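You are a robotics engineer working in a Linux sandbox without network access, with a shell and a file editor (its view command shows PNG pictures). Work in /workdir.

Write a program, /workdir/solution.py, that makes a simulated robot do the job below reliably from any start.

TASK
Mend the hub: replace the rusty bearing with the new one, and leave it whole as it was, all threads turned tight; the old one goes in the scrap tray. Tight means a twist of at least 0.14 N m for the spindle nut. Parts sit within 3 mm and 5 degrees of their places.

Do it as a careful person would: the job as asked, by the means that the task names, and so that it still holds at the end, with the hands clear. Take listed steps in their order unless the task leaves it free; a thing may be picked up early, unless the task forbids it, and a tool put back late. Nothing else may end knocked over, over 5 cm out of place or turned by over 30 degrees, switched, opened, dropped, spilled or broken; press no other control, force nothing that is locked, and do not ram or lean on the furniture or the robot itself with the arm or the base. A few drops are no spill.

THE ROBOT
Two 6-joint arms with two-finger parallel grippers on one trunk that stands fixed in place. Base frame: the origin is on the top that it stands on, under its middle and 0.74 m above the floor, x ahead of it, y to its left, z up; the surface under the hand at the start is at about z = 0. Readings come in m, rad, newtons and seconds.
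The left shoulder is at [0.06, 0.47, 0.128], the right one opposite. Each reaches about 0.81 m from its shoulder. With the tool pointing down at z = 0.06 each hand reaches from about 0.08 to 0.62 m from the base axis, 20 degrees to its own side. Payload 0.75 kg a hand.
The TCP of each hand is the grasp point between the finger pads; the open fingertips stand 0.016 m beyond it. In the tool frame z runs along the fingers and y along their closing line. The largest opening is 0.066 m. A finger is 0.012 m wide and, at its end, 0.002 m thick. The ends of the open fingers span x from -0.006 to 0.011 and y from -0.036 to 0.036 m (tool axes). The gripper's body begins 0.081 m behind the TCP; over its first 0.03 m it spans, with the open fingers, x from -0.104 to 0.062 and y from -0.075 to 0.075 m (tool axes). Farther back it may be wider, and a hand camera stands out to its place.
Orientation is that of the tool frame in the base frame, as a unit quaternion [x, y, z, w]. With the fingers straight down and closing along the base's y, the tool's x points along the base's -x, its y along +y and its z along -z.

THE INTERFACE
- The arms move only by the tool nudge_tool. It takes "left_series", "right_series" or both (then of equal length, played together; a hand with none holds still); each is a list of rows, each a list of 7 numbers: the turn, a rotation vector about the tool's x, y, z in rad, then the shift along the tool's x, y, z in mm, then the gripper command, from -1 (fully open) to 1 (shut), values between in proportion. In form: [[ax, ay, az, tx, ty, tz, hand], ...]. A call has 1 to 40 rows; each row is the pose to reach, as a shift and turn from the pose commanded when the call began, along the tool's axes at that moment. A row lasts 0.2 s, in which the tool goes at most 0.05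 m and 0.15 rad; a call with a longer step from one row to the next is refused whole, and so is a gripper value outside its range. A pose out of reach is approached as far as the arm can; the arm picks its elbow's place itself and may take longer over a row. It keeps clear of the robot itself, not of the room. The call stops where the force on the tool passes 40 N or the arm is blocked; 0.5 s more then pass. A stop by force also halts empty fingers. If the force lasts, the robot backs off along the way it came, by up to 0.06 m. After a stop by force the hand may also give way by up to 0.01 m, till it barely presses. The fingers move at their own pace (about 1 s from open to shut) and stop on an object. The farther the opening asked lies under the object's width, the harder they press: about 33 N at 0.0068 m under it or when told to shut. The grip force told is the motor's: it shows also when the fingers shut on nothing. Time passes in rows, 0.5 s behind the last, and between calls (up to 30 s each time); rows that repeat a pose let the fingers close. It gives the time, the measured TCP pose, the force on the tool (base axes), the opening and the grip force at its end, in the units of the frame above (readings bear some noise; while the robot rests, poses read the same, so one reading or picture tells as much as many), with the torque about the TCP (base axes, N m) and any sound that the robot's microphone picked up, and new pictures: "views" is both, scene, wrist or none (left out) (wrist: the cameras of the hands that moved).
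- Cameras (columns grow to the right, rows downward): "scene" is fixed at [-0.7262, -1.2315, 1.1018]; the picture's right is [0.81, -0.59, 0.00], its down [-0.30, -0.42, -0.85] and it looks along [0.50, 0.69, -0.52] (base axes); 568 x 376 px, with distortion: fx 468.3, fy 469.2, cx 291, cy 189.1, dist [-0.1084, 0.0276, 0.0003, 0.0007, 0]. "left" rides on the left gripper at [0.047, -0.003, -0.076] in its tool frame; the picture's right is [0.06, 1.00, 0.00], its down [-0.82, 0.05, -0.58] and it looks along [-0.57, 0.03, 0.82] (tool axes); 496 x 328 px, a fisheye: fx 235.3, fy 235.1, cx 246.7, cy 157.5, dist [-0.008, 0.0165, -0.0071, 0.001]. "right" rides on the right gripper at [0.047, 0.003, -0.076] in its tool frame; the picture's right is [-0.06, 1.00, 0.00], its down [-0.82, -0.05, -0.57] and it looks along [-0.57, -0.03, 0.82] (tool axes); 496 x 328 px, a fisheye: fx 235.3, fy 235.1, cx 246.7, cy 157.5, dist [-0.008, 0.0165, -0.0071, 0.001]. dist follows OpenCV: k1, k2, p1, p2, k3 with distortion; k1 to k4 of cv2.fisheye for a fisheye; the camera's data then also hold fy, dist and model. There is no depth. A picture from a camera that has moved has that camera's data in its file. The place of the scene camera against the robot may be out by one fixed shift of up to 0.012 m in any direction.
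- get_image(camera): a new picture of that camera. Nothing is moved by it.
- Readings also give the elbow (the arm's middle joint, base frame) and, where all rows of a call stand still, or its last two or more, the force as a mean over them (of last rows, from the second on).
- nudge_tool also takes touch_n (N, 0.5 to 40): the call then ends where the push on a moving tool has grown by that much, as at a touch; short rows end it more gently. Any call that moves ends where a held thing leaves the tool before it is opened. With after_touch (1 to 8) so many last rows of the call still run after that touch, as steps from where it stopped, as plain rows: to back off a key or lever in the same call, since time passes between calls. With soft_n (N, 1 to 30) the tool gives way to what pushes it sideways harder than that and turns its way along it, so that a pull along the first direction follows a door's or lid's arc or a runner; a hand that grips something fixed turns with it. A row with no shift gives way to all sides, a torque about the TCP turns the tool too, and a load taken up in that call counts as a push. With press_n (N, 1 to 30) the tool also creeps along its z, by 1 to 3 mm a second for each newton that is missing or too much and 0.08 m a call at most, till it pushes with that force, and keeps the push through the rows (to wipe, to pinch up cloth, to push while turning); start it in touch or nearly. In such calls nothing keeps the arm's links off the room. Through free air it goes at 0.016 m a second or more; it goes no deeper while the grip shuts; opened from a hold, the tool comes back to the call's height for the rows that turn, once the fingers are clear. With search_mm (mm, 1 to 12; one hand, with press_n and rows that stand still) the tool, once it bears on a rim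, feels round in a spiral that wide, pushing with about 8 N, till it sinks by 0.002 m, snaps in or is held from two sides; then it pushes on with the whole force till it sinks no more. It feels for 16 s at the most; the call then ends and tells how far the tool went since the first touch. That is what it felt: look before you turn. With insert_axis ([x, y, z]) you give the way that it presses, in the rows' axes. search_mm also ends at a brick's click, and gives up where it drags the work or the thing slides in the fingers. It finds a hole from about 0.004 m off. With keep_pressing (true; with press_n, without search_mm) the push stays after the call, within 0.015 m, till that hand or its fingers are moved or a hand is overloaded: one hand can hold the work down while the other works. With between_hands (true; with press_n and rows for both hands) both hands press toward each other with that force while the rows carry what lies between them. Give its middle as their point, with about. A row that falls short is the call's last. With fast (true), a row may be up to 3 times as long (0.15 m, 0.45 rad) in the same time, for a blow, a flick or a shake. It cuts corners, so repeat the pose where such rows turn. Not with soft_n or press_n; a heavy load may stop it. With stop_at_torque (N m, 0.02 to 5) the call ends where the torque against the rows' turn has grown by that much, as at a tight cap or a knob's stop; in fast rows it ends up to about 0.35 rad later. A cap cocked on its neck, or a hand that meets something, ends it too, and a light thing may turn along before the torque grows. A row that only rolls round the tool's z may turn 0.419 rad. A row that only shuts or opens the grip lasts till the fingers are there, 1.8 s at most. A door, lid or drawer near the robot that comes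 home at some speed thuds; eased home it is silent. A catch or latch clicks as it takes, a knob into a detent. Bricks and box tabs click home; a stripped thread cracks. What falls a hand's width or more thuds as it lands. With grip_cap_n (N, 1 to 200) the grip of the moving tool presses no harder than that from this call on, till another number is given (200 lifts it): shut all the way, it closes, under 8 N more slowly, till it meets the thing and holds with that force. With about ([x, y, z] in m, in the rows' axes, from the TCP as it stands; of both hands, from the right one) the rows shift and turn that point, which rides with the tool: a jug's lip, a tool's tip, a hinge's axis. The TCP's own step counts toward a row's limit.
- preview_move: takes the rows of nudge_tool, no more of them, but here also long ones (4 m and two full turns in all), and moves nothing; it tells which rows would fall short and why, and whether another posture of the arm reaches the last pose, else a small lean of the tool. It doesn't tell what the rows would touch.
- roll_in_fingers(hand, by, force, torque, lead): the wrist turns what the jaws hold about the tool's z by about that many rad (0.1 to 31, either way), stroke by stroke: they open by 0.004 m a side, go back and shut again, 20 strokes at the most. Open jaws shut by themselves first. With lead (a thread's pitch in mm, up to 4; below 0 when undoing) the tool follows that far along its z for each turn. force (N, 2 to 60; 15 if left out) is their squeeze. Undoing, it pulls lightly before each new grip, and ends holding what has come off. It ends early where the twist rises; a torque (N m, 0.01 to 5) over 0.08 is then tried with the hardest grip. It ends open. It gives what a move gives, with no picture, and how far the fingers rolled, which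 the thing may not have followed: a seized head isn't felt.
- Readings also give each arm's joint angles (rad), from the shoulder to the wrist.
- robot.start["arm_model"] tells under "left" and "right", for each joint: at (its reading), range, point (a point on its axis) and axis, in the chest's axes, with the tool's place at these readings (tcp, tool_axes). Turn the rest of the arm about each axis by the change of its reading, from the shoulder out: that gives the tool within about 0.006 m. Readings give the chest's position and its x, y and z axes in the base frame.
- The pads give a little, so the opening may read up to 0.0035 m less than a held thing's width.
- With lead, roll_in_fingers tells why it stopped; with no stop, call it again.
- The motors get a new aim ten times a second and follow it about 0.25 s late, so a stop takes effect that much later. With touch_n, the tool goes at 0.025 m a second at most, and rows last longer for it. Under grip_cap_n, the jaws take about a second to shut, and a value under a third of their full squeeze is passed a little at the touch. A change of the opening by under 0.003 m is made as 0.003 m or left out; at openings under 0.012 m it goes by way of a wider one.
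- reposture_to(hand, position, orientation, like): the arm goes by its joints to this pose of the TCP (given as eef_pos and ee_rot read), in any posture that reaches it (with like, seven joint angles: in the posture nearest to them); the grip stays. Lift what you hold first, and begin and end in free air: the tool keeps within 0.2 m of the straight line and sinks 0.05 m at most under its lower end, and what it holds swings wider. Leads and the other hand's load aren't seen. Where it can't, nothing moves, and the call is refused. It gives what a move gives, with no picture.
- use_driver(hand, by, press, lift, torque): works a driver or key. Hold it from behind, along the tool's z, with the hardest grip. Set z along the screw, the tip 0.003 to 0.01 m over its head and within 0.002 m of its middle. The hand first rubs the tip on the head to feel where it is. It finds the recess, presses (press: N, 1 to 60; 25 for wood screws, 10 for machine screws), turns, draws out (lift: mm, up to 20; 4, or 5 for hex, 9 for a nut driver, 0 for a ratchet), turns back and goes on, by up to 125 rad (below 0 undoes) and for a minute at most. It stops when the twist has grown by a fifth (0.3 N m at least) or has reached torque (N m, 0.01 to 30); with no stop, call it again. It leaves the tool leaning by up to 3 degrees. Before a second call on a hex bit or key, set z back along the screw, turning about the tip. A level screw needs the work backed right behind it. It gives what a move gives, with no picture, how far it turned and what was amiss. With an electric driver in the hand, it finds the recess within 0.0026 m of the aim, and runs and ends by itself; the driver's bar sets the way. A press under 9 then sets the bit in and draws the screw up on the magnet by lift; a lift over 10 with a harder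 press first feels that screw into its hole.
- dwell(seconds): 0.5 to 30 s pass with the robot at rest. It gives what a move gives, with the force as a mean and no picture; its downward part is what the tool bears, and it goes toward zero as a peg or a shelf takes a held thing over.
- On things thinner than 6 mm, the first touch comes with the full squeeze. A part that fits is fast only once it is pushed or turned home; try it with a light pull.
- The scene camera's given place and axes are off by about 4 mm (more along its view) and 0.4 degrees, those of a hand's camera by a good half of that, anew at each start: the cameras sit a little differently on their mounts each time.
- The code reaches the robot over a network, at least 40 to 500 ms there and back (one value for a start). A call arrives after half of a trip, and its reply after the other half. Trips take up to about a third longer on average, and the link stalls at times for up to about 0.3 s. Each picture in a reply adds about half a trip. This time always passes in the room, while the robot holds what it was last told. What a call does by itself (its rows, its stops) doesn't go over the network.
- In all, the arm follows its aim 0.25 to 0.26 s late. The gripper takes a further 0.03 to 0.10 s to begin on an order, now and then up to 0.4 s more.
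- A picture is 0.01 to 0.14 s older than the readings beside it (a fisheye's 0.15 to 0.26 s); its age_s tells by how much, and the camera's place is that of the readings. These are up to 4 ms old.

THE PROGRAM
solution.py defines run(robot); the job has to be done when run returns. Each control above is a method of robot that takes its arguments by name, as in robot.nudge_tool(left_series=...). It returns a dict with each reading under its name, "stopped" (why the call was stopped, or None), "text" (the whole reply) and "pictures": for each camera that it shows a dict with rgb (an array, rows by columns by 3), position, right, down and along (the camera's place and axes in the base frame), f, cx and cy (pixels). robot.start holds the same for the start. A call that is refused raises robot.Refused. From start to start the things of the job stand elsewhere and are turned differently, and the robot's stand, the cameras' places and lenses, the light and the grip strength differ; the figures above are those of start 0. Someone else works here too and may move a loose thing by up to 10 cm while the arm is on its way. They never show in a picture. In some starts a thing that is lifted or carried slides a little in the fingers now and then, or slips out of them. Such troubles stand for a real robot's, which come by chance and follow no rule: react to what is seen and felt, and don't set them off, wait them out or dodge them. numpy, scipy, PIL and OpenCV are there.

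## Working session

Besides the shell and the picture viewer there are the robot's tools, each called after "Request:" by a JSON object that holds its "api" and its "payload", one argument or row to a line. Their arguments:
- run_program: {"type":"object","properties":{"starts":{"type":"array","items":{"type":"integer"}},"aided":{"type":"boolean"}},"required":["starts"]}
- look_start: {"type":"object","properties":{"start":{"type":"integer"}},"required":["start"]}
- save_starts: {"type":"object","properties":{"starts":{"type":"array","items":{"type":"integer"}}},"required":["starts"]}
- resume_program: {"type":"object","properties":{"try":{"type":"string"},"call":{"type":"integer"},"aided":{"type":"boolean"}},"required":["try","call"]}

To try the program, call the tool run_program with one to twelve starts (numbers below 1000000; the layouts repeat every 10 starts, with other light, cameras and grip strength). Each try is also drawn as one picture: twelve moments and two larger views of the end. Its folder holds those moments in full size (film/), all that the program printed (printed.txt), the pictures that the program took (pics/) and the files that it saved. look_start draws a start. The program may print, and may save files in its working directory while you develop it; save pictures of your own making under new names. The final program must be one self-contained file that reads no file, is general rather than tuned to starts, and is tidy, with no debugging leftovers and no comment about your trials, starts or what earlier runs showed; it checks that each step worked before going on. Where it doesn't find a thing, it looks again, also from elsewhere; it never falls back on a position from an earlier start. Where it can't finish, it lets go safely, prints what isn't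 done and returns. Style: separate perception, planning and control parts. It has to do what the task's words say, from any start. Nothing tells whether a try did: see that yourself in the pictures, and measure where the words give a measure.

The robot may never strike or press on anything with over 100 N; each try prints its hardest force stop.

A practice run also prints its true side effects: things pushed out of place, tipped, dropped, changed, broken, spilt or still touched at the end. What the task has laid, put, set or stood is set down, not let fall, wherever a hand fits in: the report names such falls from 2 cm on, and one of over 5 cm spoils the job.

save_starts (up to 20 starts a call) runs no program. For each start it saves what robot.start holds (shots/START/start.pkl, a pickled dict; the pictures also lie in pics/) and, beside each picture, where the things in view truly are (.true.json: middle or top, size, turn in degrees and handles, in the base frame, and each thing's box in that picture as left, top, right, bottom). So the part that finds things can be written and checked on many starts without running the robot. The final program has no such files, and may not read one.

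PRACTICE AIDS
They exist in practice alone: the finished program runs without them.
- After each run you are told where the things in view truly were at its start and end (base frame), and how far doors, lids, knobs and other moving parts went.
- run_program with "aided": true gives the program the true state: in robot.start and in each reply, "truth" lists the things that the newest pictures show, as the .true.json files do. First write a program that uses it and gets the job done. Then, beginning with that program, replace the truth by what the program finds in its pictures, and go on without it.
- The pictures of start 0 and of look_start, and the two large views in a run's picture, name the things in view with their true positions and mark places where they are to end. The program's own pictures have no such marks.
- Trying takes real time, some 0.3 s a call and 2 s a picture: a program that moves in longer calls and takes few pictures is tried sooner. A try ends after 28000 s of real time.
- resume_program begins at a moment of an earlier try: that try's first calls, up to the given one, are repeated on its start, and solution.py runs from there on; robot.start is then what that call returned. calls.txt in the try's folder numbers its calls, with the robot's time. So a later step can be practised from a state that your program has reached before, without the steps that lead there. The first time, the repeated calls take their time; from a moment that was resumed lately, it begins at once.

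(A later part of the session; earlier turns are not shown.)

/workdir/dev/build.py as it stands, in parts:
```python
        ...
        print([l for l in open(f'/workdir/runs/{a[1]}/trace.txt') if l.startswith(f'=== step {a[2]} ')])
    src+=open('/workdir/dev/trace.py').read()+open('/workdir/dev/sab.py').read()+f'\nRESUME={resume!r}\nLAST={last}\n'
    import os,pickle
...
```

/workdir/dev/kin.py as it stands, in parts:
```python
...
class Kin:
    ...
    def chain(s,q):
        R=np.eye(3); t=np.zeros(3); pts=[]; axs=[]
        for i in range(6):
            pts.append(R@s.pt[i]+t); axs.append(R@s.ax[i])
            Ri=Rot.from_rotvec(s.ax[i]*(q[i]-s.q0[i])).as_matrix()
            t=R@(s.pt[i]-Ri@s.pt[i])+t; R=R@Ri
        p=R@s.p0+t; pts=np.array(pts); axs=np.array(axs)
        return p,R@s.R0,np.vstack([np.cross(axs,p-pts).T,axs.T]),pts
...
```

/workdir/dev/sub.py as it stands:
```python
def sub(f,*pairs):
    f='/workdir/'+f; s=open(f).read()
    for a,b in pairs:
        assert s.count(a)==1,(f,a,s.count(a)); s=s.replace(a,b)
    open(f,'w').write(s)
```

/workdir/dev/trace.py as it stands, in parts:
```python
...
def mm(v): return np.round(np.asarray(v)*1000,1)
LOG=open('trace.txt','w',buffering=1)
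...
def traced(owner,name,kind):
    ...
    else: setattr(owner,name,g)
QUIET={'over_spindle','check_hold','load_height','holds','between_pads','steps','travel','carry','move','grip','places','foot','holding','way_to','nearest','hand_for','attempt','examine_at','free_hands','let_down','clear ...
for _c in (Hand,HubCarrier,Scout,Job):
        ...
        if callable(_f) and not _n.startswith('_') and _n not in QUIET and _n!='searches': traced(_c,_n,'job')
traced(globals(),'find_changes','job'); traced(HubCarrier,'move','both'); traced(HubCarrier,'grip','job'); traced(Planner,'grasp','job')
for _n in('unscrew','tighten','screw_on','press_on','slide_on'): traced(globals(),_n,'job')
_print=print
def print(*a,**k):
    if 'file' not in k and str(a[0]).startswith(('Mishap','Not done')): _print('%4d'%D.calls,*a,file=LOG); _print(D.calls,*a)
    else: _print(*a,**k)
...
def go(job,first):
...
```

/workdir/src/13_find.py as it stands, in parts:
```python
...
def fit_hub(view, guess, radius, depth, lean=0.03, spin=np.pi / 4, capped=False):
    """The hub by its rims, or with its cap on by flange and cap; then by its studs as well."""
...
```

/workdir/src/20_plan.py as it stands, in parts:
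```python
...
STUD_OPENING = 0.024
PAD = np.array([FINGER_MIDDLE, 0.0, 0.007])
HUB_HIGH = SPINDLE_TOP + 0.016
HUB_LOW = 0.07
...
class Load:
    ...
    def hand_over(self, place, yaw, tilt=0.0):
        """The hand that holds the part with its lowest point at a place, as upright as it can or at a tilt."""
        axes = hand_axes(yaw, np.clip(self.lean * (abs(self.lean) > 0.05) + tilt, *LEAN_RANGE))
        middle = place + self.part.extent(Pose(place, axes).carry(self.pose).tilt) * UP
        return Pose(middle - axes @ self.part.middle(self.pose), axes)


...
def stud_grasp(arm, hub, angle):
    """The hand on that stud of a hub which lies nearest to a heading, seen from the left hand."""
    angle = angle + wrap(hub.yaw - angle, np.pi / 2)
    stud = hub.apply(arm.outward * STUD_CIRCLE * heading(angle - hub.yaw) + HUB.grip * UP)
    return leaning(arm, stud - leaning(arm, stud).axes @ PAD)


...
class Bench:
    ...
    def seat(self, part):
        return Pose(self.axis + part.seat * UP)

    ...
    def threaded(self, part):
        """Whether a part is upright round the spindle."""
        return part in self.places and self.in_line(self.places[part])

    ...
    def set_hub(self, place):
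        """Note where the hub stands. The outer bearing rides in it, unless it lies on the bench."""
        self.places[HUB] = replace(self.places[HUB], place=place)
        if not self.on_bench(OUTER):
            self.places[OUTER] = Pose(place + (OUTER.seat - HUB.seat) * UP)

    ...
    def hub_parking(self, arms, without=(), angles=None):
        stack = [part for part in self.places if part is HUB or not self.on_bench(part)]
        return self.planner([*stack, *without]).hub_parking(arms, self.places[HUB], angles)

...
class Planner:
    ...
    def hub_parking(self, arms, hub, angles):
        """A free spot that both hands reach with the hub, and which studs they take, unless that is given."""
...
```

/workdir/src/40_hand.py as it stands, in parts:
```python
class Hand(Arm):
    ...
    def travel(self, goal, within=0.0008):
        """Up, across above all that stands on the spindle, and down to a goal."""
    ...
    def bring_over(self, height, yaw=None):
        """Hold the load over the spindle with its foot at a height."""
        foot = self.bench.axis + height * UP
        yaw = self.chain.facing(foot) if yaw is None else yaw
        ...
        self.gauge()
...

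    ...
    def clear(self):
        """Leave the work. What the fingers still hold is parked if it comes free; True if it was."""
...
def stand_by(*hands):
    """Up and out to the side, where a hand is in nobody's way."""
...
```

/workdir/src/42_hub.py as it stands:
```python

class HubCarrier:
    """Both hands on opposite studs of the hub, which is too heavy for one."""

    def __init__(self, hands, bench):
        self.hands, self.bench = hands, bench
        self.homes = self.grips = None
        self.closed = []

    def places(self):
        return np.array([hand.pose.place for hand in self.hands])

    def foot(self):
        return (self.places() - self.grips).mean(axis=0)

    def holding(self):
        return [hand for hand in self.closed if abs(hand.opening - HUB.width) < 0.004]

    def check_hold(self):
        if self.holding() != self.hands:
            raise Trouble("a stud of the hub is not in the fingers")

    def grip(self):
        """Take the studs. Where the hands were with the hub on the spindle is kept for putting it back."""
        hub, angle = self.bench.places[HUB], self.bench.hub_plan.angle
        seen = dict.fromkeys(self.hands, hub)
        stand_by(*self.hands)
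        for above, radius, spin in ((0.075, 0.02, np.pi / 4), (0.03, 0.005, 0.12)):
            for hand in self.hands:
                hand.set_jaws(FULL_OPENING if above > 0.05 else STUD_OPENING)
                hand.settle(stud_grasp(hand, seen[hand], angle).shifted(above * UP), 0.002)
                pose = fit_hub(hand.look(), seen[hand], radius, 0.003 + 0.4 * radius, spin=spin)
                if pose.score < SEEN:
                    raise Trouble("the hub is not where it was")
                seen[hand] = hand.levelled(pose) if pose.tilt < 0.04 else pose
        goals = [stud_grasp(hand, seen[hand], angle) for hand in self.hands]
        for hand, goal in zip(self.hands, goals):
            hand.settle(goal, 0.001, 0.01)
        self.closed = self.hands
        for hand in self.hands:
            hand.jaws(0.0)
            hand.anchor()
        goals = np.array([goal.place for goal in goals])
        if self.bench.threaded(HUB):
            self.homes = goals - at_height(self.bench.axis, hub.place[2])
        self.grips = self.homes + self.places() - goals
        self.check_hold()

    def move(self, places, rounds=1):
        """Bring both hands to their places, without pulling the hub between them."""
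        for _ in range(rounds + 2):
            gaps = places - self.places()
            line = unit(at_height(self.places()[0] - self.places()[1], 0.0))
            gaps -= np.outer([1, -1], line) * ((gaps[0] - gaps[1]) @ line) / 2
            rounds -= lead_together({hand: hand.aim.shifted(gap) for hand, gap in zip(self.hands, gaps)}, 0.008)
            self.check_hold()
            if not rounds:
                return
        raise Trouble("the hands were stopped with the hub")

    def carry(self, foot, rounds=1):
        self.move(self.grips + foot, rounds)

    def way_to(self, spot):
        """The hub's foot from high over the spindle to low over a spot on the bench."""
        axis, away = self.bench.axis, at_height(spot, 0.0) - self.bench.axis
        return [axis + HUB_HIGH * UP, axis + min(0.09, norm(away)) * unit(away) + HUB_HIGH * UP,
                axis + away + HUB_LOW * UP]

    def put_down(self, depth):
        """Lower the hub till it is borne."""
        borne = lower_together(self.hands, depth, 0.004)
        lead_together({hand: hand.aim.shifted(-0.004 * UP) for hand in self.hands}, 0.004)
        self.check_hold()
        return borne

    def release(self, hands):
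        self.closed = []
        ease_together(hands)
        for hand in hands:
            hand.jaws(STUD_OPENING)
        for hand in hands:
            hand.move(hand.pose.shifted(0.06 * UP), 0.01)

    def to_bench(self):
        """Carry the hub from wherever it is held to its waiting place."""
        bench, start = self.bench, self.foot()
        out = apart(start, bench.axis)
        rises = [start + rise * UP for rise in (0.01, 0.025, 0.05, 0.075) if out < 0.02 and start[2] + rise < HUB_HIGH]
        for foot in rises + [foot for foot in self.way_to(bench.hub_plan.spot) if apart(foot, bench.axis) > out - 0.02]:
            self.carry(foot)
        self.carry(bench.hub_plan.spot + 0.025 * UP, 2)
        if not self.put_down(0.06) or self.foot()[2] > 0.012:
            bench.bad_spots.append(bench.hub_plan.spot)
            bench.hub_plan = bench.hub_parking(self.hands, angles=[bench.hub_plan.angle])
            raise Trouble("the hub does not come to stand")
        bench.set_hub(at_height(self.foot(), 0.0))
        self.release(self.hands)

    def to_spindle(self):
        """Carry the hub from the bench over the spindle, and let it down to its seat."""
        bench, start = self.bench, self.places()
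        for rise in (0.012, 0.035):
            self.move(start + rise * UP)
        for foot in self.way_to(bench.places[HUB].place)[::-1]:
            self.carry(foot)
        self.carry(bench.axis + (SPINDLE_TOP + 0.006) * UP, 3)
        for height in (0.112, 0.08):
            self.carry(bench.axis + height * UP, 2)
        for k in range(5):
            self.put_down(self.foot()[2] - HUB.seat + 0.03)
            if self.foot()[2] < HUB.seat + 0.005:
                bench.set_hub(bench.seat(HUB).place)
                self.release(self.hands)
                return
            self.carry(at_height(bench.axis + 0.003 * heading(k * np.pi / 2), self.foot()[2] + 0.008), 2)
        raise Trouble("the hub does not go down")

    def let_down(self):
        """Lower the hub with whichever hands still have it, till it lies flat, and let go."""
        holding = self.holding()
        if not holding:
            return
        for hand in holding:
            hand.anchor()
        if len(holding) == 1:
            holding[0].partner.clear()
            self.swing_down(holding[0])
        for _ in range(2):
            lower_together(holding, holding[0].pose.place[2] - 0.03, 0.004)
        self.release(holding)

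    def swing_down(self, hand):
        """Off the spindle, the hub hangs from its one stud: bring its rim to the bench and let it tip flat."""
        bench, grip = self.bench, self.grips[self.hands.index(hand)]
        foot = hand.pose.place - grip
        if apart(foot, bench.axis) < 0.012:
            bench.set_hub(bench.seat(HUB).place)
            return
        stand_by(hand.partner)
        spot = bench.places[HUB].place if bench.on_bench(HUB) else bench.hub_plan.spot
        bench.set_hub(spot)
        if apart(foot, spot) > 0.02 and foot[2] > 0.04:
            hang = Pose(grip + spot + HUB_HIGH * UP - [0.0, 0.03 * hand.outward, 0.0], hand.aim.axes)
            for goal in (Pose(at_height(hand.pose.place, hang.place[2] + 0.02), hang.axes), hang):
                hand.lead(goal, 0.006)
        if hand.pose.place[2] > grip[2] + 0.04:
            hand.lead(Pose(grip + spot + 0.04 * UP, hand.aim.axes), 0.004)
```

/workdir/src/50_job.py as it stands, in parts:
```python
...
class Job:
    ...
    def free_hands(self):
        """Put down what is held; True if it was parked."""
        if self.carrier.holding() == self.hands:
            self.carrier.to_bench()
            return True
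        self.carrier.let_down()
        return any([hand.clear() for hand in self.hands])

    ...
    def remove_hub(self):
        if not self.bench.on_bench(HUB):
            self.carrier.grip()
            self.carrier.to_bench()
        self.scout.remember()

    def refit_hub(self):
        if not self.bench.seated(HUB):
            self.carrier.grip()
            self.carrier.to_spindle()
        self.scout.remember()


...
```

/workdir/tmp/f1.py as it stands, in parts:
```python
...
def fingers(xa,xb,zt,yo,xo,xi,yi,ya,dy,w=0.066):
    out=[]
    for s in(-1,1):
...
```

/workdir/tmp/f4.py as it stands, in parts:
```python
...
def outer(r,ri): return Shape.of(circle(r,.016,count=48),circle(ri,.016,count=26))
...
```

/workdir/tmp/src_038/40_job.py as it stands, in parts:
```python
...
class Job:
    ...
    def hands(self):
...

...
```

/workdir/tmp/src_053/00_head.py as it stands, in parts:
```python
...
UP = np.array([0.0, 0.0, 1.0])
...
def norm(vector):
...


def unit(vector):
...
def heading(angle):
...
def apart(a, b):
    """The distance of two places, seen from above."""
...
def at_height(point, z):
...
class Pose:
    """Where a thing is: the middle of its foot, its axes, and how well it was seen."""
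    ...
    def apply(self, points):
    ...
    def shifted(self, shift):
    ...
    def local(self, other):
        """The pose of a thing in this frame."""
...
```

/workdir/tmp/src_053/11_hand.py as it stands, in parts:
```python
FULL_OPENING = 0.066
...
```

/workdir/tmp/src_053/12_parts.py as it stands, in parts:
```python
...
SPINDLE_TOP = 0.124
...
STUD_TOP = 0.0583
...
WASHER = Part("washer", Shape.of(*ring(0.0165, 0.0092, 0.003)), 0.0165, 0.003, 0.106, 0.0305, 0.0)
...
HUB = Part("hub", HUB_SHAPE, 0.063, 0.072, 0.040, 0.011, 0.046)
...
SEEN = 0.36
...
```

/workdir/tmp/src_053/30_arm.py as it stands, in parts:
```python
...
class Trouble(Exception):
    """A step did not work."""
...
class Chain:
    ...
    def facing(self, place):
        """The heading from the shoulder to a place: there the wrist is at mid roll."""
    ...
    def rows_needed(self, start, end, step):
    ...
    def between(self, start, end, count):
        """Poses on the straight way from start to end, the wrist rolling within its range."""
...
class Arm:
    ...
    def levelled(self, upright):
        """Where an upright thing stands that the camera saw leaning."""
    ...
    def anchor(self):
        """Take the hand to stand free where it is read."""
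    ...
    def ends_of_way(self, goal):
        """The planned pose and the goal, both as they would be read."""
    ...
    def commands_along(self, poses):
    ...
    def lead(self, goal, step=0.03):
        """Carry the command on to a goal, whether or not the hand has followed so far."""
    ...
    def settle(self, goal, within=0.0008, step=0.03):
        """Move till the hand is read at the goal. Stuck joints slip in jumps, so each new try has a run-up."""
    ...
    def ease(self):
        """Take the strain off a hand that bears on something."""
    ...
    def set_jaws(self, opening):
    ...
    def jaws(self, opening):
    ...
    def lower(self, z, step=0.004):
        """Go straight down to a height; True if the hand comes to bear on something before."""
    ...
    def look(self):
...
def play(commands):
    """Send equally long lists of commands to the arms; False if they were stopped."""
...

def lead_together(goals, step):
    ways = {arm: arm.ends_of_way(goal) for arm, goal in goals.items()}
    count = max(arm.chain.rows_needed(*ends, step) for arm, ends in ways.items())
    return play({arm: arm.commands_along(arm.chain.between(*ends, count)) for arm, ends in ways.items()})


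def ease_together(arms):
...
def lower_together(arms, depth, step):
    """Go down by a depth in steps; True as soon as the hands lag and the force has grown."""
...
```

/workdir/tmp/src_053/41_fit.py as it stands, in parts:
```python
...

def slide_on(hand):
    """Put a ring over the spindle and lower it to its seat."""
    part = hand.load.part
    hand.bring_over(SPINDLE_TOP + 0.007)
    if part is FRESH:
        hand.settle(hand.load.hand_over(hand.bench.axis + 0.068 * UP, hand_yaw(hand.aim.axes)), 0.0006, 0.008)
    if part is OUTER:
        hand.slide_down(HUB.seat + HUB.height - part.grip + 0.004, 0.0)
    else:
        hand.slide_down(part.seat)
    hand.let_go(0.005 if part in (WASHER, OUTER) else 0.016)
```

```bash
cd /workdir && cp -r src tmp/src_056 && python3 - <<'EOF'
import sys; sys.path.insert(0,'dev')
from sub import sub
sub('src/30_arm.py',
('''def lead_together(goals, step):
    ways = {arm: arm.ends_of_way(goal) for arm, goal in goals.items()}
    count = max(arm.chain.rows_needed(*ends, step) for arm, ends in ways.items())
    return play({arm: arm.commands_along(arm.chain.between(*ends, count)) for arm, ends in ways.items()})
''','''def lead_through(stages, step):
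    """Carry the commands of the arms on through one set of goals after the other."""
    commands = {arm: [] for arm in stages[0]}
    for goals in stages:
        ways = {arm: arm.ends_of_way(goal) for arm, goal in goals.items()}
        count = max(arm.chain.rows_needed(*ends, step) for arm, ends in ways.items())
        for arm, ends in ways.items():
            commands[arm] += arm.commands_along(arm.chain.between(*ends, count))
    return play(commands)


def lead_together(goals, step):
    return lead_through([goals], step)
'''))
open('src/42_hub.py','w').write('''

class HubCarrier:
    """Both hands on opposite studs of the hub, which is too heavy for one."""

    def __init__(self, hands, bench):
        self.hands, self.bench = hands, bench
        self.homes = self.grips = None
        self.closed = []

    def places(self):
        return np.array([hand.pose.place for hand in self.hands])

    def foot(self):
        return (self.places() - self.grips).mean(axis=0)

    def holding(self):
        return [hand for hand in self.closed if abs(hand.opening - HUB.width) < 0.004]

    def check_hold(self):
        if self.holding() != self.hands:
            raise Trouble("a stud of the hub is not in the fingers")

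    def grip(self):
        """Take the studs at their roots. Where the hands were over the spindle is kept for putting the hub back."""
        hub, angle = self.bench.places[HUB], self.bench.hub_plan.angle
        seen = dict.fromkeys(self.hands, hub)
        stand_by(*self.hands)
        for above, radius, spin in ((0.075, 0.02, np.pi / 4), (0.03, 0.005, 0.12)):
            for hand in self.hands:
                hand.set_jaws(FULL_OPENING if above > 0.05 else STUD_OPENING)
                hand.settle(stud_grasp(hand, seen[hand], angle).shifted(above * UP), 0.002)
                pose = fit_hub(hand.look(), seen[hand], radius, 0.003 + 0.4 * radius, spin=spin)
                if pose.score < SEEN:
                    raise Trouble("the hub is not where it was")
                seen[hand] = hand.levelled(pose) if pose.tilt < 0.04 else pose
        goals = [stud_grasp(hand, seen[hand], angle) for hand in self.hands]
        for hand, goal in zip(self.hands, goals):
            hand.settle(goal, 0.001, 0.01)
            hand.lower(goal.place[2] - 0.012, 0.003)
            hand.ease()
        self.closed = self.hands
        for hand in self.hands:
            hand.jaws(0.0)
            hand.anchor()
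        goals = np.array([goal.place for goal in goals])
        if self.bench.threaded(HUB):
            self.homes = goals - at_height(self.bench.axis, hub.place[2])
        self.grips = self.homes + self.places() - goals
        self.check_hold()

    def gauge(self):
        """Look how far the studs have slid in the fingers, and allow for it; True if both are still deep in them."""
        guess, deep = replace(self.bench.places[HUB], place=self.foot()), True
        for hand, grip in zip(self.hands, self.grips):
            hub = fit_hub(hand.look(), guess, 0.008, 0.012, 0.1, spin=0.15)
            pad = hub.local(Pose(hand.pose.apply(PAD))).place[2]
            print('PAD', hand.side, mm(pad), mm(grip[2] + (hand.pose.axes @ PAD)[2]), hub.score, file=LOG)
            if hub.score > SEEN and pad > HUB.grip + 0.002:
                grip[2] = pad - (hand.pose.axes @ PAD)[2]
                deep &= pad < STUD_TOP - 0.007
        return deep

    def move(self, *stages, step=0.008):
        """Lead both hands through their places, without pulling the hub between them."""
        for _ in range(3):
            gaps = np.array(stages) - self.places()
            line = unit(at_height(self.places()[0] - self.places()[1], 0.0))
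            gaps -= ((gaps[:, 0] - gaps[:, 1]) @ line)[:, None, None] * np.outer([0.5, -0.5], line)
            goals = [{hand: hand.aim.shifted(gap) for hand, gap in zip(self.hands, pair)} for pair in gaps]
            arrived = lead_through(goals, step)
            self.check_hold()
            if arrived:
                return
            passed = np.linalg.norm(np.array(stages) - self.places(), axis=(1, 2)).argmin()
            stages, step = stages[passed:], step / 2
        raise Trouble("the hands were stopped with the hub")

    def carry(self, *feet, step=0.008):
        self.move(*(self.grips + foot for foot in feet), step=step)

    def way_to(self, spot):
        """The hub's foot from high over the spindle to low over a spot on the bench."""
        axis, away = self.bench.axis, at_height(spot, 0.0) - self.bench.axis
        return [axis + HUB_HIGH * UP, axis + min(0.09, norm(away)) * unit(away) + HUB_HIGH * UP,
                axis + away + HUB_LOW * UP]

    def lift(self, *rises):
        """Raise the hub where it stands, and make sure of the hold before it goes any farther."""
        start = self.places()
        for rise in rises:
            self.move(start + rise * UP)
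        if not self.gauge():
            raise Trouble("the hub has slid in the fingers")

    def put_down(self, depth):
        """Lower the hub till it is borne."""
        borne = lower_together(self.hands, depth, 0.004)
        lead_together({hand: hand.aim.shifted(-0.004 * UP) for hand in self.hands}, 0.004)
        self.check_hold()
        return borne

    def release(self, hands):
        self.closed = []
        ease_together(hands)
        for hand in hands:
            hand.jaws(STUD_OPENING)
        for hand in hands:
            hand.move(hand.pose.shifted(0.06 * UP), 0.01)

    def set_down(self, way):
        """Carry the hub along a way that ends over its waiting place, and stand it there."""
        bench, spot = self.bench, self.bench.hub_plan.spot
        self.carry(*way, spot + 0.03 * UP, step=0.012)
        self.carry(spot + 0.02 * UP)
        if not self.put_down(0.06) or self.foot()[2] > 0.012:
            bench.bad_spots.append(spot)
            bench.hub_plan = bench.hub_parking(self.hands, angles=[bench.hub_plan.angle])
            raise Trouble("the hub does not come to stand")
        bench.set_hub(at_height(self.foot(), 0.0))
        self.release(self.hands)

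    def to_bench(self):
        """Lift the hub off the spindle and stand it on its waiting place."""
        self.grip()
        self.lift(0.01, 0.025, 0.055)
        self.set_down(self.way_to(self.bench.hub_plan.spot))

    def to_spindle(self):
        """Carry the hub from the bench over the spindle, and let it down to its seat."""
        bench = self.bench
        self.grip()
        self.lift(0.012, 0.025)
        self.carry(*self.way_to(bench.places[HUB].place)[::-1], step=0.012)
        for height in (SPINDLE_TOP + 0.008, 0.1):
            self.carry(bench.axis + height * UP)
        self.gauge()
        for height in (0.095, 0.085, 0.08):
            self.carry(bench.axis + height * UP)
        for k in range(5):
            self.put_down(self.foot()[2] - HUB.seat + 0.03)
            if self.foot()[2] < HUB.seat + 0.005:
                bench.set_hub(bench.seat(HUB).place)
                self.release(self.hands)
                return
            for _ in range(2):
                self.carry(at_height(bench.axis + 0.003 * heading(k * np.pi / 2), self.foot()[2] + 0.006))
        raise Trouble("the hub does not go down")

    def let_down(self):
        """Lower the hub with whichever hands still have it, and let go. High in the air, both first take it aside."""
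        bench, holding = self.bench, self.holding()
        if not holding:
            return
        foot = np.mean([hand.pose.place - self.grips[self.hands.index(hand)] for hand in holding], axis=0)
        on_spindle = apart(foot, bench.axis) < 0.012 and foot[2] < SPINDLE_TOP
        if len(holding) == 1:
            holding[0].partner.clear()
        elif not on_spindle and (foot[2] > 0.04 or apart(foot, bench.places[HUB].place) > 0.02):
            rest = self.way_to(bench.hub_plan.spot)[1 + (apart(foot, bench.axis) > 0.07):]
            self.set_down([at_height(foot, max(foot[2], rest[0][2])), *rest])
            return
        bench.set_hub(bench.seat(HUB).place if on_spindle else at_height(foot, 0.0))
        for hand in holding:
            hand.anchor()
        for _ in range(2):
            lower_together(holding, holding[0].pose.place[2] - 0.06, 0.004)
        self.release(holding)
''')
sub('src/50_job.py',
('''        if self.carrier.holding() == self.hands:
            self.carrier.to_bench()
            return True
        self.carrier.let_down()
''','''        self.carrier.let_down()
'''),
('''            self.carrier.grip()
            self.carrier.to_bench()
''','''            self.carrier.to_bench()
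'''),
('''            self.carrier.grip()
            self.carrier.to_spindle()
''','''            self.carrier.to_spindle()
'''))
sub('src/41_fit.py',
('''def slide_on(hand):
    """Put a ring over the spindle and lower it to its seat."""
    part = hand.load.part
    hand.bring_over(SPINDLE_TOP + 0.007)
''','''def hook_on(hand):
    """Hang the washer's low side over the spindle's tip and draw it across: flat, it would tip in the fingers."""
    axis, yaw = hand.bench.axis, hand.chain.facing(hand.bench.axis)

    def over(out, height):
        return hand.load.hand_over(axis + out * heading(yaw) + (SPINDLE_TOP + height) * UP, yaw, -0.2)

    hand.travel(over(-0.0025, 0.008), 0.002)
    hand.gauge()
    hand.settle(over(-0.0025, 0.004), 0.0006)
    for out, height in ((-0.002, -0.004), (0.002, -0.008), (0.0, -0.012)):
        hand.lead(over(out, height), 0.002)


def slide_on(hand):
    """Put a ring over the spindle and lower it to its seat."""
    part = hand.load.part
    if part is WASHER:
        hook_on(hand)
    else:
        hand.bring_over(SPINDLE_TOP + 0.007)
'''))
sub('dev/trace.py',("traced(HubCarrier,'move','both')","traced(HubCarrier,'carry','both'); traced(HubCarrier,'lift','both')"),
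("'holding','way_to',","'holding','way_to','lift',"),
("('unscrew','tighten',","('unscrew','hook_on','tighten',"))
EOF
python3 dev/build.py resume 054_start7 9 9; grep -n "=== step" runs/053_start14/trace.txt runs/054_start7/trace.txt | tail -14
```

```text
['=== step 9 after call 208 lift off the hub\n']
built 2200 lines
undefined ['mm', 'LOG'] unused [] [] long []
runs/053_start14/trace.txt:571:=== step 16 after call 527 fit the outer bearing
runs/053_start14/trace.txt:580:=== step 17 after call 532 fit the washer
runs/053_start14/trace.txt:631:=== step 18 after call 572 fit the nut
runs/053_start14/trace.txt:751:=== step 19 after call 694 fit the cap
runs/054_start7/trace.txt:1:=== step 0 after call 0 find the hub
runs/054_start7/trace.txt:15:=== step 1 after call 18 look over the bench
runs/054_start7/trace.txt:21:=== step 2 after call 27 make room for the hub
runs/054_start7/trace.txt:23:=== step 3 after call 27 sight the spindle
runs/054_start7/trace.txt:31:=== step 4 after call 35 take off the cap
runs/054_start7/trace.txt:60:=== step 5 after call 66 take off the nut
runs/054_start7/trace.txt:166:=== step 6 after call 167 take off the washer
runs/054_start7/trace.txt:200:=== step 7 after call 198 look over the bench
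runs/054_start7/trace.txt:207:=== step 8 after call 208 make room for the hub
runs/054_start7/trace.txt:209:=== step 9 after call 208 lift off the hub
```

```bash
cd /workdir && python3 - <<'EOF'
import sys; sys.path.insert(0,'dev')
from sub import sub
sub('src/42_hub.py',
('''            lower_together(holding, holding[0].pose.place[2] - 0.06, 0.004)
''','''            if self.holding():
                lower_together(holding, holding[0].pose.place[2] - 0.03, 0.004)
'''))
EOF
python3 dev/build.py resume 054_start7 9
```

```text
['=== step 9 after call 208 lift off the hub\n']
built 2201 lines
undefined ['LOG', 'mm'] unused [] [] long []
```

Request:
{"api": "resume_program", "payload": {
  "try": "054_start7",
  "call": 208,
  "aided": true
}}

```text
start 7: the program ran to its end; ended at 1916 s after 731 calls; force stops 1, the hardest at 49 N; side effects: none; picture: runs/057_start7/film.png
truly, at the start (base frame, m): new bearing middle [0.247, -0.062, 0.008], turned 151.0 degrees; four-stud hub middle [0.14, 0.05, 0.076], turned -90.0 degrees; red grease cap middle [0.14, 0.05, 0.125], turned -90.0 degrees; scrap tray top [0.178, 0.32, 0.004], turned -70.0 degrees; scrap tray middle [0.178, 0.32, 0.014], turned -70.0 degrees; hub leaflet middle [0.427, 0.148, 0.133], turned -85.0 degrees
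truly, at the end (base frame, m): four-stud hub middle [0.139, 0.05, 0.076], turned -97.0 degrees; red grease cap middle [0.139, 0.05, 0.125], turned -91.0 degrees; rusty bearing middle [0.178, 0.323, 0.012], turned -96.0 degrees; scrap tray middle [0.178, 0.319, 0.014], turned -70.0 degrees; hub leaflet middle [0.427, 0.148, 0.133], turned -85.0 degrees
239 Mishap: a stud of the hub is not in the fingers.
374 Mishap: the left arm was stopped on its way: stopped in row 7 (left hand): the force on the tool passed its limit at 49 N (the readings are from after the stop); the commanded pose is now the measured one.
477 Mishap: the spacer is not where it was.
=== finished 939
```

```bash
cd /workdir && grep -v "^ *[0-9]* *\.\. " runs/057_start7/trace.txt | sed -n 1,135p | cut -c1-235
```

```text
=== step 9 after call 208 lift off the hub
 208  > remove_hub
 208   > to_bench
 208    > grip
 212     . settle n3  l [177.6  90.1 165.5] off[ 0.5 -0.6 -0.9] F[ 1. -1.  6.] Tz-0.10 w0.0655
 213     ~ fit_hub pic 213 P([139.4  49.8  40.1] tilt 0.4 yaw 40 s0.60) our-stud hub d[-0.6 -0.2  0.1] t0 y-94.0
 216     . settle n3  r [104.3  11.2 166.2] off[0.5 1.6 0.2] F[-1.  1.  6.] Tz0.04 w0.0660
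 217     ~ fit_hub pic 217 P([140.6  51.3  40.3] tilt 0.4 yaw 42 s0.51) our-stud hub d[0.6 1.3 0.3] t0 y-94.0
 218     . settle n1  l [179.1  88.2 119.9] off[ 0.4  0.6 -1.6] F[-0. -1.  6.] Tz-0.17 w0.0242
 219     ~ fit_hub pic 219 P([138.9  49.6  40.5] tilt 0.6 yaw 42 s0.49) our-stud hub d[-1.1 -0.4  0.5] t0 y-94.0
 220     . settle n1  r [105.3  11.  122.8] off[ 1.4 -1.6  1.1] F[1. 3. 5.] Tz0.05 w0.0246
 221     ~ fit_hub pic 221 P([140.   51.8  40.9] tilt 0.7 yaw 44 s0.46) our-stud hub d[0.  1.8 0.9] t0 y-94.0
 223     . settle n2  l [178.1  88.9  92. ] off[-0.6  0.8 -0.1] F[ 2. -1.  7.] Tz-0.10 w0.0242
 227     . lower n4 True l [178.6  87.3  89.1] off[-0.1 -0.8  9. ] F[-0.  4. 15.] Tz-0.25 w0.0244
 231     . settle n3  r [104.5  10.8  92.7] off[-0.6 -0.8  0.3] F[1. 2. 6.] Tz0.05 w0.0246
 234     . lower n3 True r [104.5  13.6  89.8] off[-0.6  2.   6.4] F[-1.  0. 13.] Tz0.09 w0.0246
 236     . jaws n1  l [178.7  87.   89.2] off[ 0.1 -0.3  0.1] F[1. 2. 0.] Tz0.07 w0.0115
 237     . jaws n1  r [102.3  13.   89.9] off[-2.2 -0.6  0.1] F[-1.  2. -0.] Tz0.03 w0.0110
 239    !! stopped in row 6 (right hand): the held thing left the tool; the commanded pose is now the measured one
 239 Mishap: a stud of the hub is not in the fingers.
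 239  > recover hub
 250   . jaws n1  l [179.6  87.2  89.3] off[ 1.7 -0.1  1.1] F[ 2. -2.  1.] Tz0.02 w0.0242
 253   . jaws n1  l [178.   86.6 144. ] off[ 0.  -0.5  0.9] F[-1.  2.  0.] Tz0.06 w0.0301
 255   > locate hub
 255    > examine hub (P([139.5  50.5  40. ] tilt 0.0 yaw 0 s0.00) P([139.5  50.5  50. ] til 0.01 0.005
 261     . settle n1  l [126.9  31.9 234. ] off[-0.2 -0.4  1. ] F[ 0. -4. -4.] Tz-0.01 w0.0660
 262     W four-stud hub [0.139, 0.049, 0.076] tilt 0 yaw -92.0 was [0.14, 0.05, 0.076] -94.0
 266     . settle n1  l [152.4  68.7 233.4] off[0.5 0.  0.4] F[  4. -14.   6.] Tz0.02 w0.0660
 267     ~ fit_twice pic 267 P([138.8  49.2  39.5] tilt 0.2 yaw 42 s0.62) our-stud hub d[-0.2  0.2 -0.5] t0 y-92.0
 267    < examine P([138.8  49.2  39.5] tilt 0.2 yaw 42 s0.62)
 267   > check_outer
 267    > locate outer bearing
 267     > examine outer bearing (P([139.5  50.5  90. ] tilt 0.0 yaw 0 s0.00) P([137.9  50.5  93.6] til 0.01 0.005
 271      . settle n1  l [126.4  31.7 207.2] off[-0.7 -0.6 -1.1] F[-1. 15. -7.] Tz-0.01 w0.0660
 276      . settle n1  l [152.1  69.1 208.1] off[ 0.2  0.4 -0.2] F[  4. -15.   5.] Tz-0.04 w0.0660
 277      ~ fit_twice pic 277 P([140.1  49.8  88.8] tilt 0.4 yaw -0 s0.55) uter bearing d[ 0.1 -0.2 -1.2] t0 y-92.0
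 277     < examine P([140.1  49.8  88.8] tilt 0.4 yaw -0 s0.55)
 277  > remove_hub
 277   > to_bench
 277    > grip
 281     . settle n3  l [179.2  91.1 166. ] off[ 0.7  1.3 -0. ] F[ 2. -1.  6.] Tz-0.10 w0.0660
 282     ~ fit_hub pic 282 P([138.2  48.9  40.2] tilt 0.4 yaw 42 s0.58) our-stud hub d[-0.8 -0.1  0.2] t0 y-92.0
 286     . settle n4  r [101.7  10.7 166.8] off[-1.  -0.4  0.1] F[-0.  2.  5.] Tz0.01 w0.0660
 287     ~ fit_hub pic 287 P([139.8  50.3  40.7] tilt 0.4 yaw 46 s0.50) our-stud hub d[0.8 1.3 0.7] t0 y-92.0
 288     . settle n1  l [175.8  86.2 120.8] off[-1.  -1.5 -0.7] F[ 1. -1.  6.] Tz-0.14 w0.0244
 289     ~ fit_hub pic 289 P([138.1  48.3  40.4] tilt 0.4 yaw 43 s0.49) our-stud hub d[-0.9 -0.7  0.4] t0 y-92.0
 290     . settle n1  r [105.8   9.9 122.3] off[0.1 1.1 0.2] F[0. 2. 6.] Tz0.08 w0.0244
 291     ~ fit_hub pic 291 P([138.8  50.4  41.2] tilt 0.8 yaw 45 s0.44) our-stud hub d[-0.2  1.4  1.2] t0 y-92.0
 292     . settle n1  l [175.6  89.2  93.1] off[-0.4  0.9  1.4] F[ 1. -2.  5.] Tz-0.17 w0.0244
 294     . lower n2 True l [176.   87.9  89.2] off[ 0.  -0.4  3.5] F[ 0.  0. 13.] Tz-0.22 w0.0246
 298     . settle n3  r [103.5   9.5  92.6] off[-0.6 -0.7  0. ] F[1. 2. 5.] Tz0.07 w0.0244
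 301     . lower n3 True r [103.8  12.2  89.6] off[-0.3  2.   6. ] F[-0.  0. 11.] Tz0.04 w0.0242
 303     . jaws n1  l [177.1  87.9  90.1] off[1.1 0.  0.9] F[ 3. -5.  3.] Tz-0.20 w0.0113
 304     . jaws n1  r [102.5  12.4  90. ] off[-1.3  0.2  0.4] F[2. 6. 1.] Tz0.11 w0.0110
 307    > gauge
 308     W four-stud hub [0.137, 0.049, 0.129] tilt 1 yaw -94.0 was [0.139, 0.049, 0.076] -92.0
 308     W small outer bearing [0.138, 0.049, 0.151] tilt 1 yaw -94.0 was [0.14, 0.05, 0.098] -94.0
 308     ~ fit_hub pic 308 P([136.2  49.   93.9] tilt 1.2 yaw 39 s0.45) our-stud hub d[-0.8  0.   0.9] t1 y-94.0
PAD left 44.8 44.9 0.45160127368799263
 309     W four-stud hub [0.138, 0.049, 0.131] tilt 1 yaw -95.0 was [0.137, 0.049, 0.129] -94.0
 309     W small outer bearing [0.138, 0.049, 0.153] tilt 1 yaw -95.0 was [0.138, 0.049, 0.151] -94.0
 309     ~ fit_hub pic 309 P([137.8  50.2  94. ] tilt 0.4 yaw 43 s0.40) our-stud hub d[-0.2  1.2 -1. ] t1 y-95.0
PAD right 43.6 44.9 0.4049178117573653
 309    < gauge True
 309    . lift n5  l [176.6  86.8 144.4] off[ -5.7   2.9 -13.3] F[ -1.  -2. -15.] Tz-0.03 w0.0110 r [100.8  13.4 143. ] off[  3.2  -3.7 -17.1] F[  1.  -1. -16.] Tz-0.06 w0.0110
 309    > set_down ([139.5, 50.5, 140.0] [139.8, -39.5, 140.0] [140.0, -120.0, 70.0])
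 310     . carry n1  l [178.9 -84.4  86.4] off[-4.2  1.3 -7. ] F[-0. -4.  2.] Tz-0.13 w0.0113 r [ 100.2 -156.9   91.7] off[ 0.2 -2.8 -5.4] F[ 0.  2. -2.] Tz0.28 w0.0110
 311     . carry n1  l [179.7 -80.1  66.6] off[ -2.4   3.5 -10.5] F[-0. -5. -0.] Tz-0.04 w0.0110 r [ 102.8 -156.    71.4] off[ 0.4 -0.4 -4. ] F[-1.  3.  0.] Tz0.33 w0.0110
 311     > put_down 0.06
 318     < put_down True
 320     . jaws n1  l [182.1 -83.2  50.6] off[0.1 0.  0.1] F[-2.  5. -1.] Tz0.05 w0.0242
 321     . jaws n1  r [ 101.5 -154.9   51.9] off[-0.4  0.8  0.4] F[-1.  1.  2.] Tz0.11 w0.0239
 323   > remember
 323    > survey
 327     W four-stud hub [0.143, -0.122, 0.036] tilt 0 yaw -95.0 was [0.138, 0.049, 0.131] -95.0
 327     W small outer bearing [0.144, -0.121, 0.058] tilt 0 yaw -95.0 was [0.138, 0.049, 0.153] -95.0
 333    < survey (   )
=== step 10 after call 333 sight the bare spindle
 333  > sight_fixture
 333   > calibrate_on_fixture right
 340    . settle n4  r [139.3  53.  159.6] off[-0.4  0.2  0.2] F[ 5. 26.  5.] Tz0.02 w0.0660
 341    ~ fit_fixture pic 341 P([142.6  46.    5.2] tilt 1.3 yaw 92 s0.71) 
 346    . settle n5  r [140.7  52.9 159.7] off[ 0.7 -0.3 -0.6] F[ 5. 27.  7.] Tz0.02 w0.0660
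 347    ~ fit_fixture pic 347 P([139.3  50.4   0. ] tilt 0.2 yaw 91 s0.70) 
 347   > calibrate_on_fixture left
 355    . settle n3  l [139.9  48.2 159.3] off[-0.4  0.  -1.2] F[-0.  1.  3.] Tz-0.01 w0.0658
 356    ~ fit_fixture pic 356 P([139.   51.7   0.3] tilt 0.4 yaw -0 s0.70) 
 357    . settle n1  l [139.8  48.6 159.4] off[-0.1  0.6 -0.6] F[-3. 14. -5.] Tz-0.08 w0.0658
 358    ~ fit_fixture pic 358 P([139.7  50.5  -0.4] tilt 0.2 yaw 0 s0.69) 
=== step 11 after call 358 take off the spacer
 358  > stow spacer
 358   > take spacer
 358    > reach_seat spacer
 363     . settle n5  l [140.   47.9 112.6] off[-0.1 -0.2  0.7] F[ 0. -1.  5.] Tz0.00 w0.0658
 368     . settle n5  l [140.   48.3  89.6] off[ 0. -0.  1.] F[-0. -3.  5.] Tz0.02 w0.0658
 368    < reach_seat P([139.5  50.5  61. ] tilt 0.0 yaw 0 s0.00)
 369    . jaws n1  l [140.   49.1  87.6] off[ 0.   0.8 -1. ] F[-3. 10.  1.] Tz-0.04 w0.0235
 369    > draw_up
 374     !! stopped in row 7 (left hand): the force on the tool passed its limit at 49 N (the readings are from after the stop); the commanded pose is now the measured one
 374 Mishap: the left arm was stopped on its way: stopped in row 7 (left hand): the force on the tool passed its limit at 49 N (the readings are from after the stop); the commanded pose is now the measured one.
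 374  > recover spacer
 375   > comes_free
 377   < comes_free False
 378   . jaws n1  l [139.9  49.3 126.3] off[ 0.1  0.  -0.1] F[ 2. -6.  3.] Tz-0.02 w0.0235
 380   > locate spacer
 380    > examine spacer (P([139.5  50.5  61. ] tilt 0.0 yaw 0 s0.00) P([136.6  50.5  63.3] til 0.01 0.005
 384     . settle n1  l [126.7  32.8 199.9] off[-0.5  0.5  0.7] F[ 2. -6. -3.] Tz-0.01 w0.0660
 389     . settle n1  l [151.9  69.6 198.9] off[-0.   1.  -0.3] F[-2. 12. -5.] Tz-0.02 w0.0660
 390     ~ fit_twice pic 390 P([136.4  48.7  71.2] tilt 0.9 yaw -0 s0.31) aring spacer d[-3.6 -1.3 10.2] t0 y-85.0
 390    < examine P([136.4  48.7  71.2] tilt 0.9 yaw -0 s0.31)
 390    > see_seat left spacer
 394     . settle n1  l [140.3  48.3 159.8] off[ 0.3  0.3 -0.2] F[-3. 14. -5.] Tz0.02 w0.0660
 395     ~ fit pic 395 P([140.3  50.3  61. ] tilt 0.0 yaw 0 s0.44) aring spacer d[0.3 0.3 0. ] t0 y-85.0 | usty bearing d[ 0.3  0.3 16. ] t0 y-92.0
 395    < see_seat P([140.3  50.3  61. ] tilt 0.0 yaw 0 s0.44)
 395    > survey
 405    < survey (   )
 405    ~ find_upright pic 405 P([192.3  90.7   0. ] tilt 0.0 yaw -0 s0.35) 
 405    > find_changes (   ) spacer arr
 405    < find_changes ()
 405    > examine spacer (P([192.3  90.7   0. ] tilt 0.0 yaw 0 s0.00) P([177.8  90.7  11.7] til 0.02 0.012
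 409     . settle n1  l [179.  106.7  69.7] off[-1.  -2.2 -0.3] F[ 1. -2.  7.] Tz-0.02 w0.0660
 414     . settle n1  l [205.7  74.   71.1] off[1.  1.5 1.1] F[-1. -2.  5.] Tz0.00 w0.0660
 415     ~ fit_twice pic 415 P([181.5 108.1  12.8] tilt 88.3 yaw 180 s0.45) 
 415    < examine P([181.5 108.1  12.8] tilt 88.3 yaw 180 s0.45)
 415    > examine spacer (P([101.9 -87.    0. ] tilt 0.0 yaw 0 s0.00) P([ 87.4 -87.   11.7] til 0.02 0.012
 421     . settle n1  r [  90.5 -102.7   74. ] off[1.6 2.1 4. ] F[-0.  3.  5.] Tz-0.02 w0.0660
 426     . settle n1  r [116.3 -69.1  73.2] off[1.4 0.2 3.2] F[1. 3. 6.] Tz-0.06 w0.0660
 427     ~ fit_twice pic 427 P([104.6 -92.   11.5] tilt 90.0 yaw -109 s0.22) 
 427    < examine P([104.6 -92.   11.5] tilt 90.0 yaw -109 s0.22)
 427    > examine spacer (P([343.2 -40.7   0. ] tilt 0.0 yaw 0 s0.00) P([328.7 -40.7  11.7] til 0.02 0.012
 427    > examine spacer (P([144.3 -73.2  32. ] tilt 0.0 yaw 0 s0.00) P([129.8 -73.2  43.7] til 0.02 0.012
 431     . settle n1  r [166.5 -76.9 103.1] off[0.7 0.9 1.1] F[1. 4. 5.] Tz-0.03 w0.0660
 437     . settle n2  r [123.3 -70.4 102.1] off[ 0.5 -1.7  0.1] F[0. 4. 5.] Tz-0.03 w0.0660
 438     ~ fit_twice pic 438 P([122.3 -72.9  43.4] tilt 89.8 yaw -71 s0.31) 
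 438    < examine P([122.3 -72.9  43.4] tilt 89.8 yaw -71 s0.31)
```

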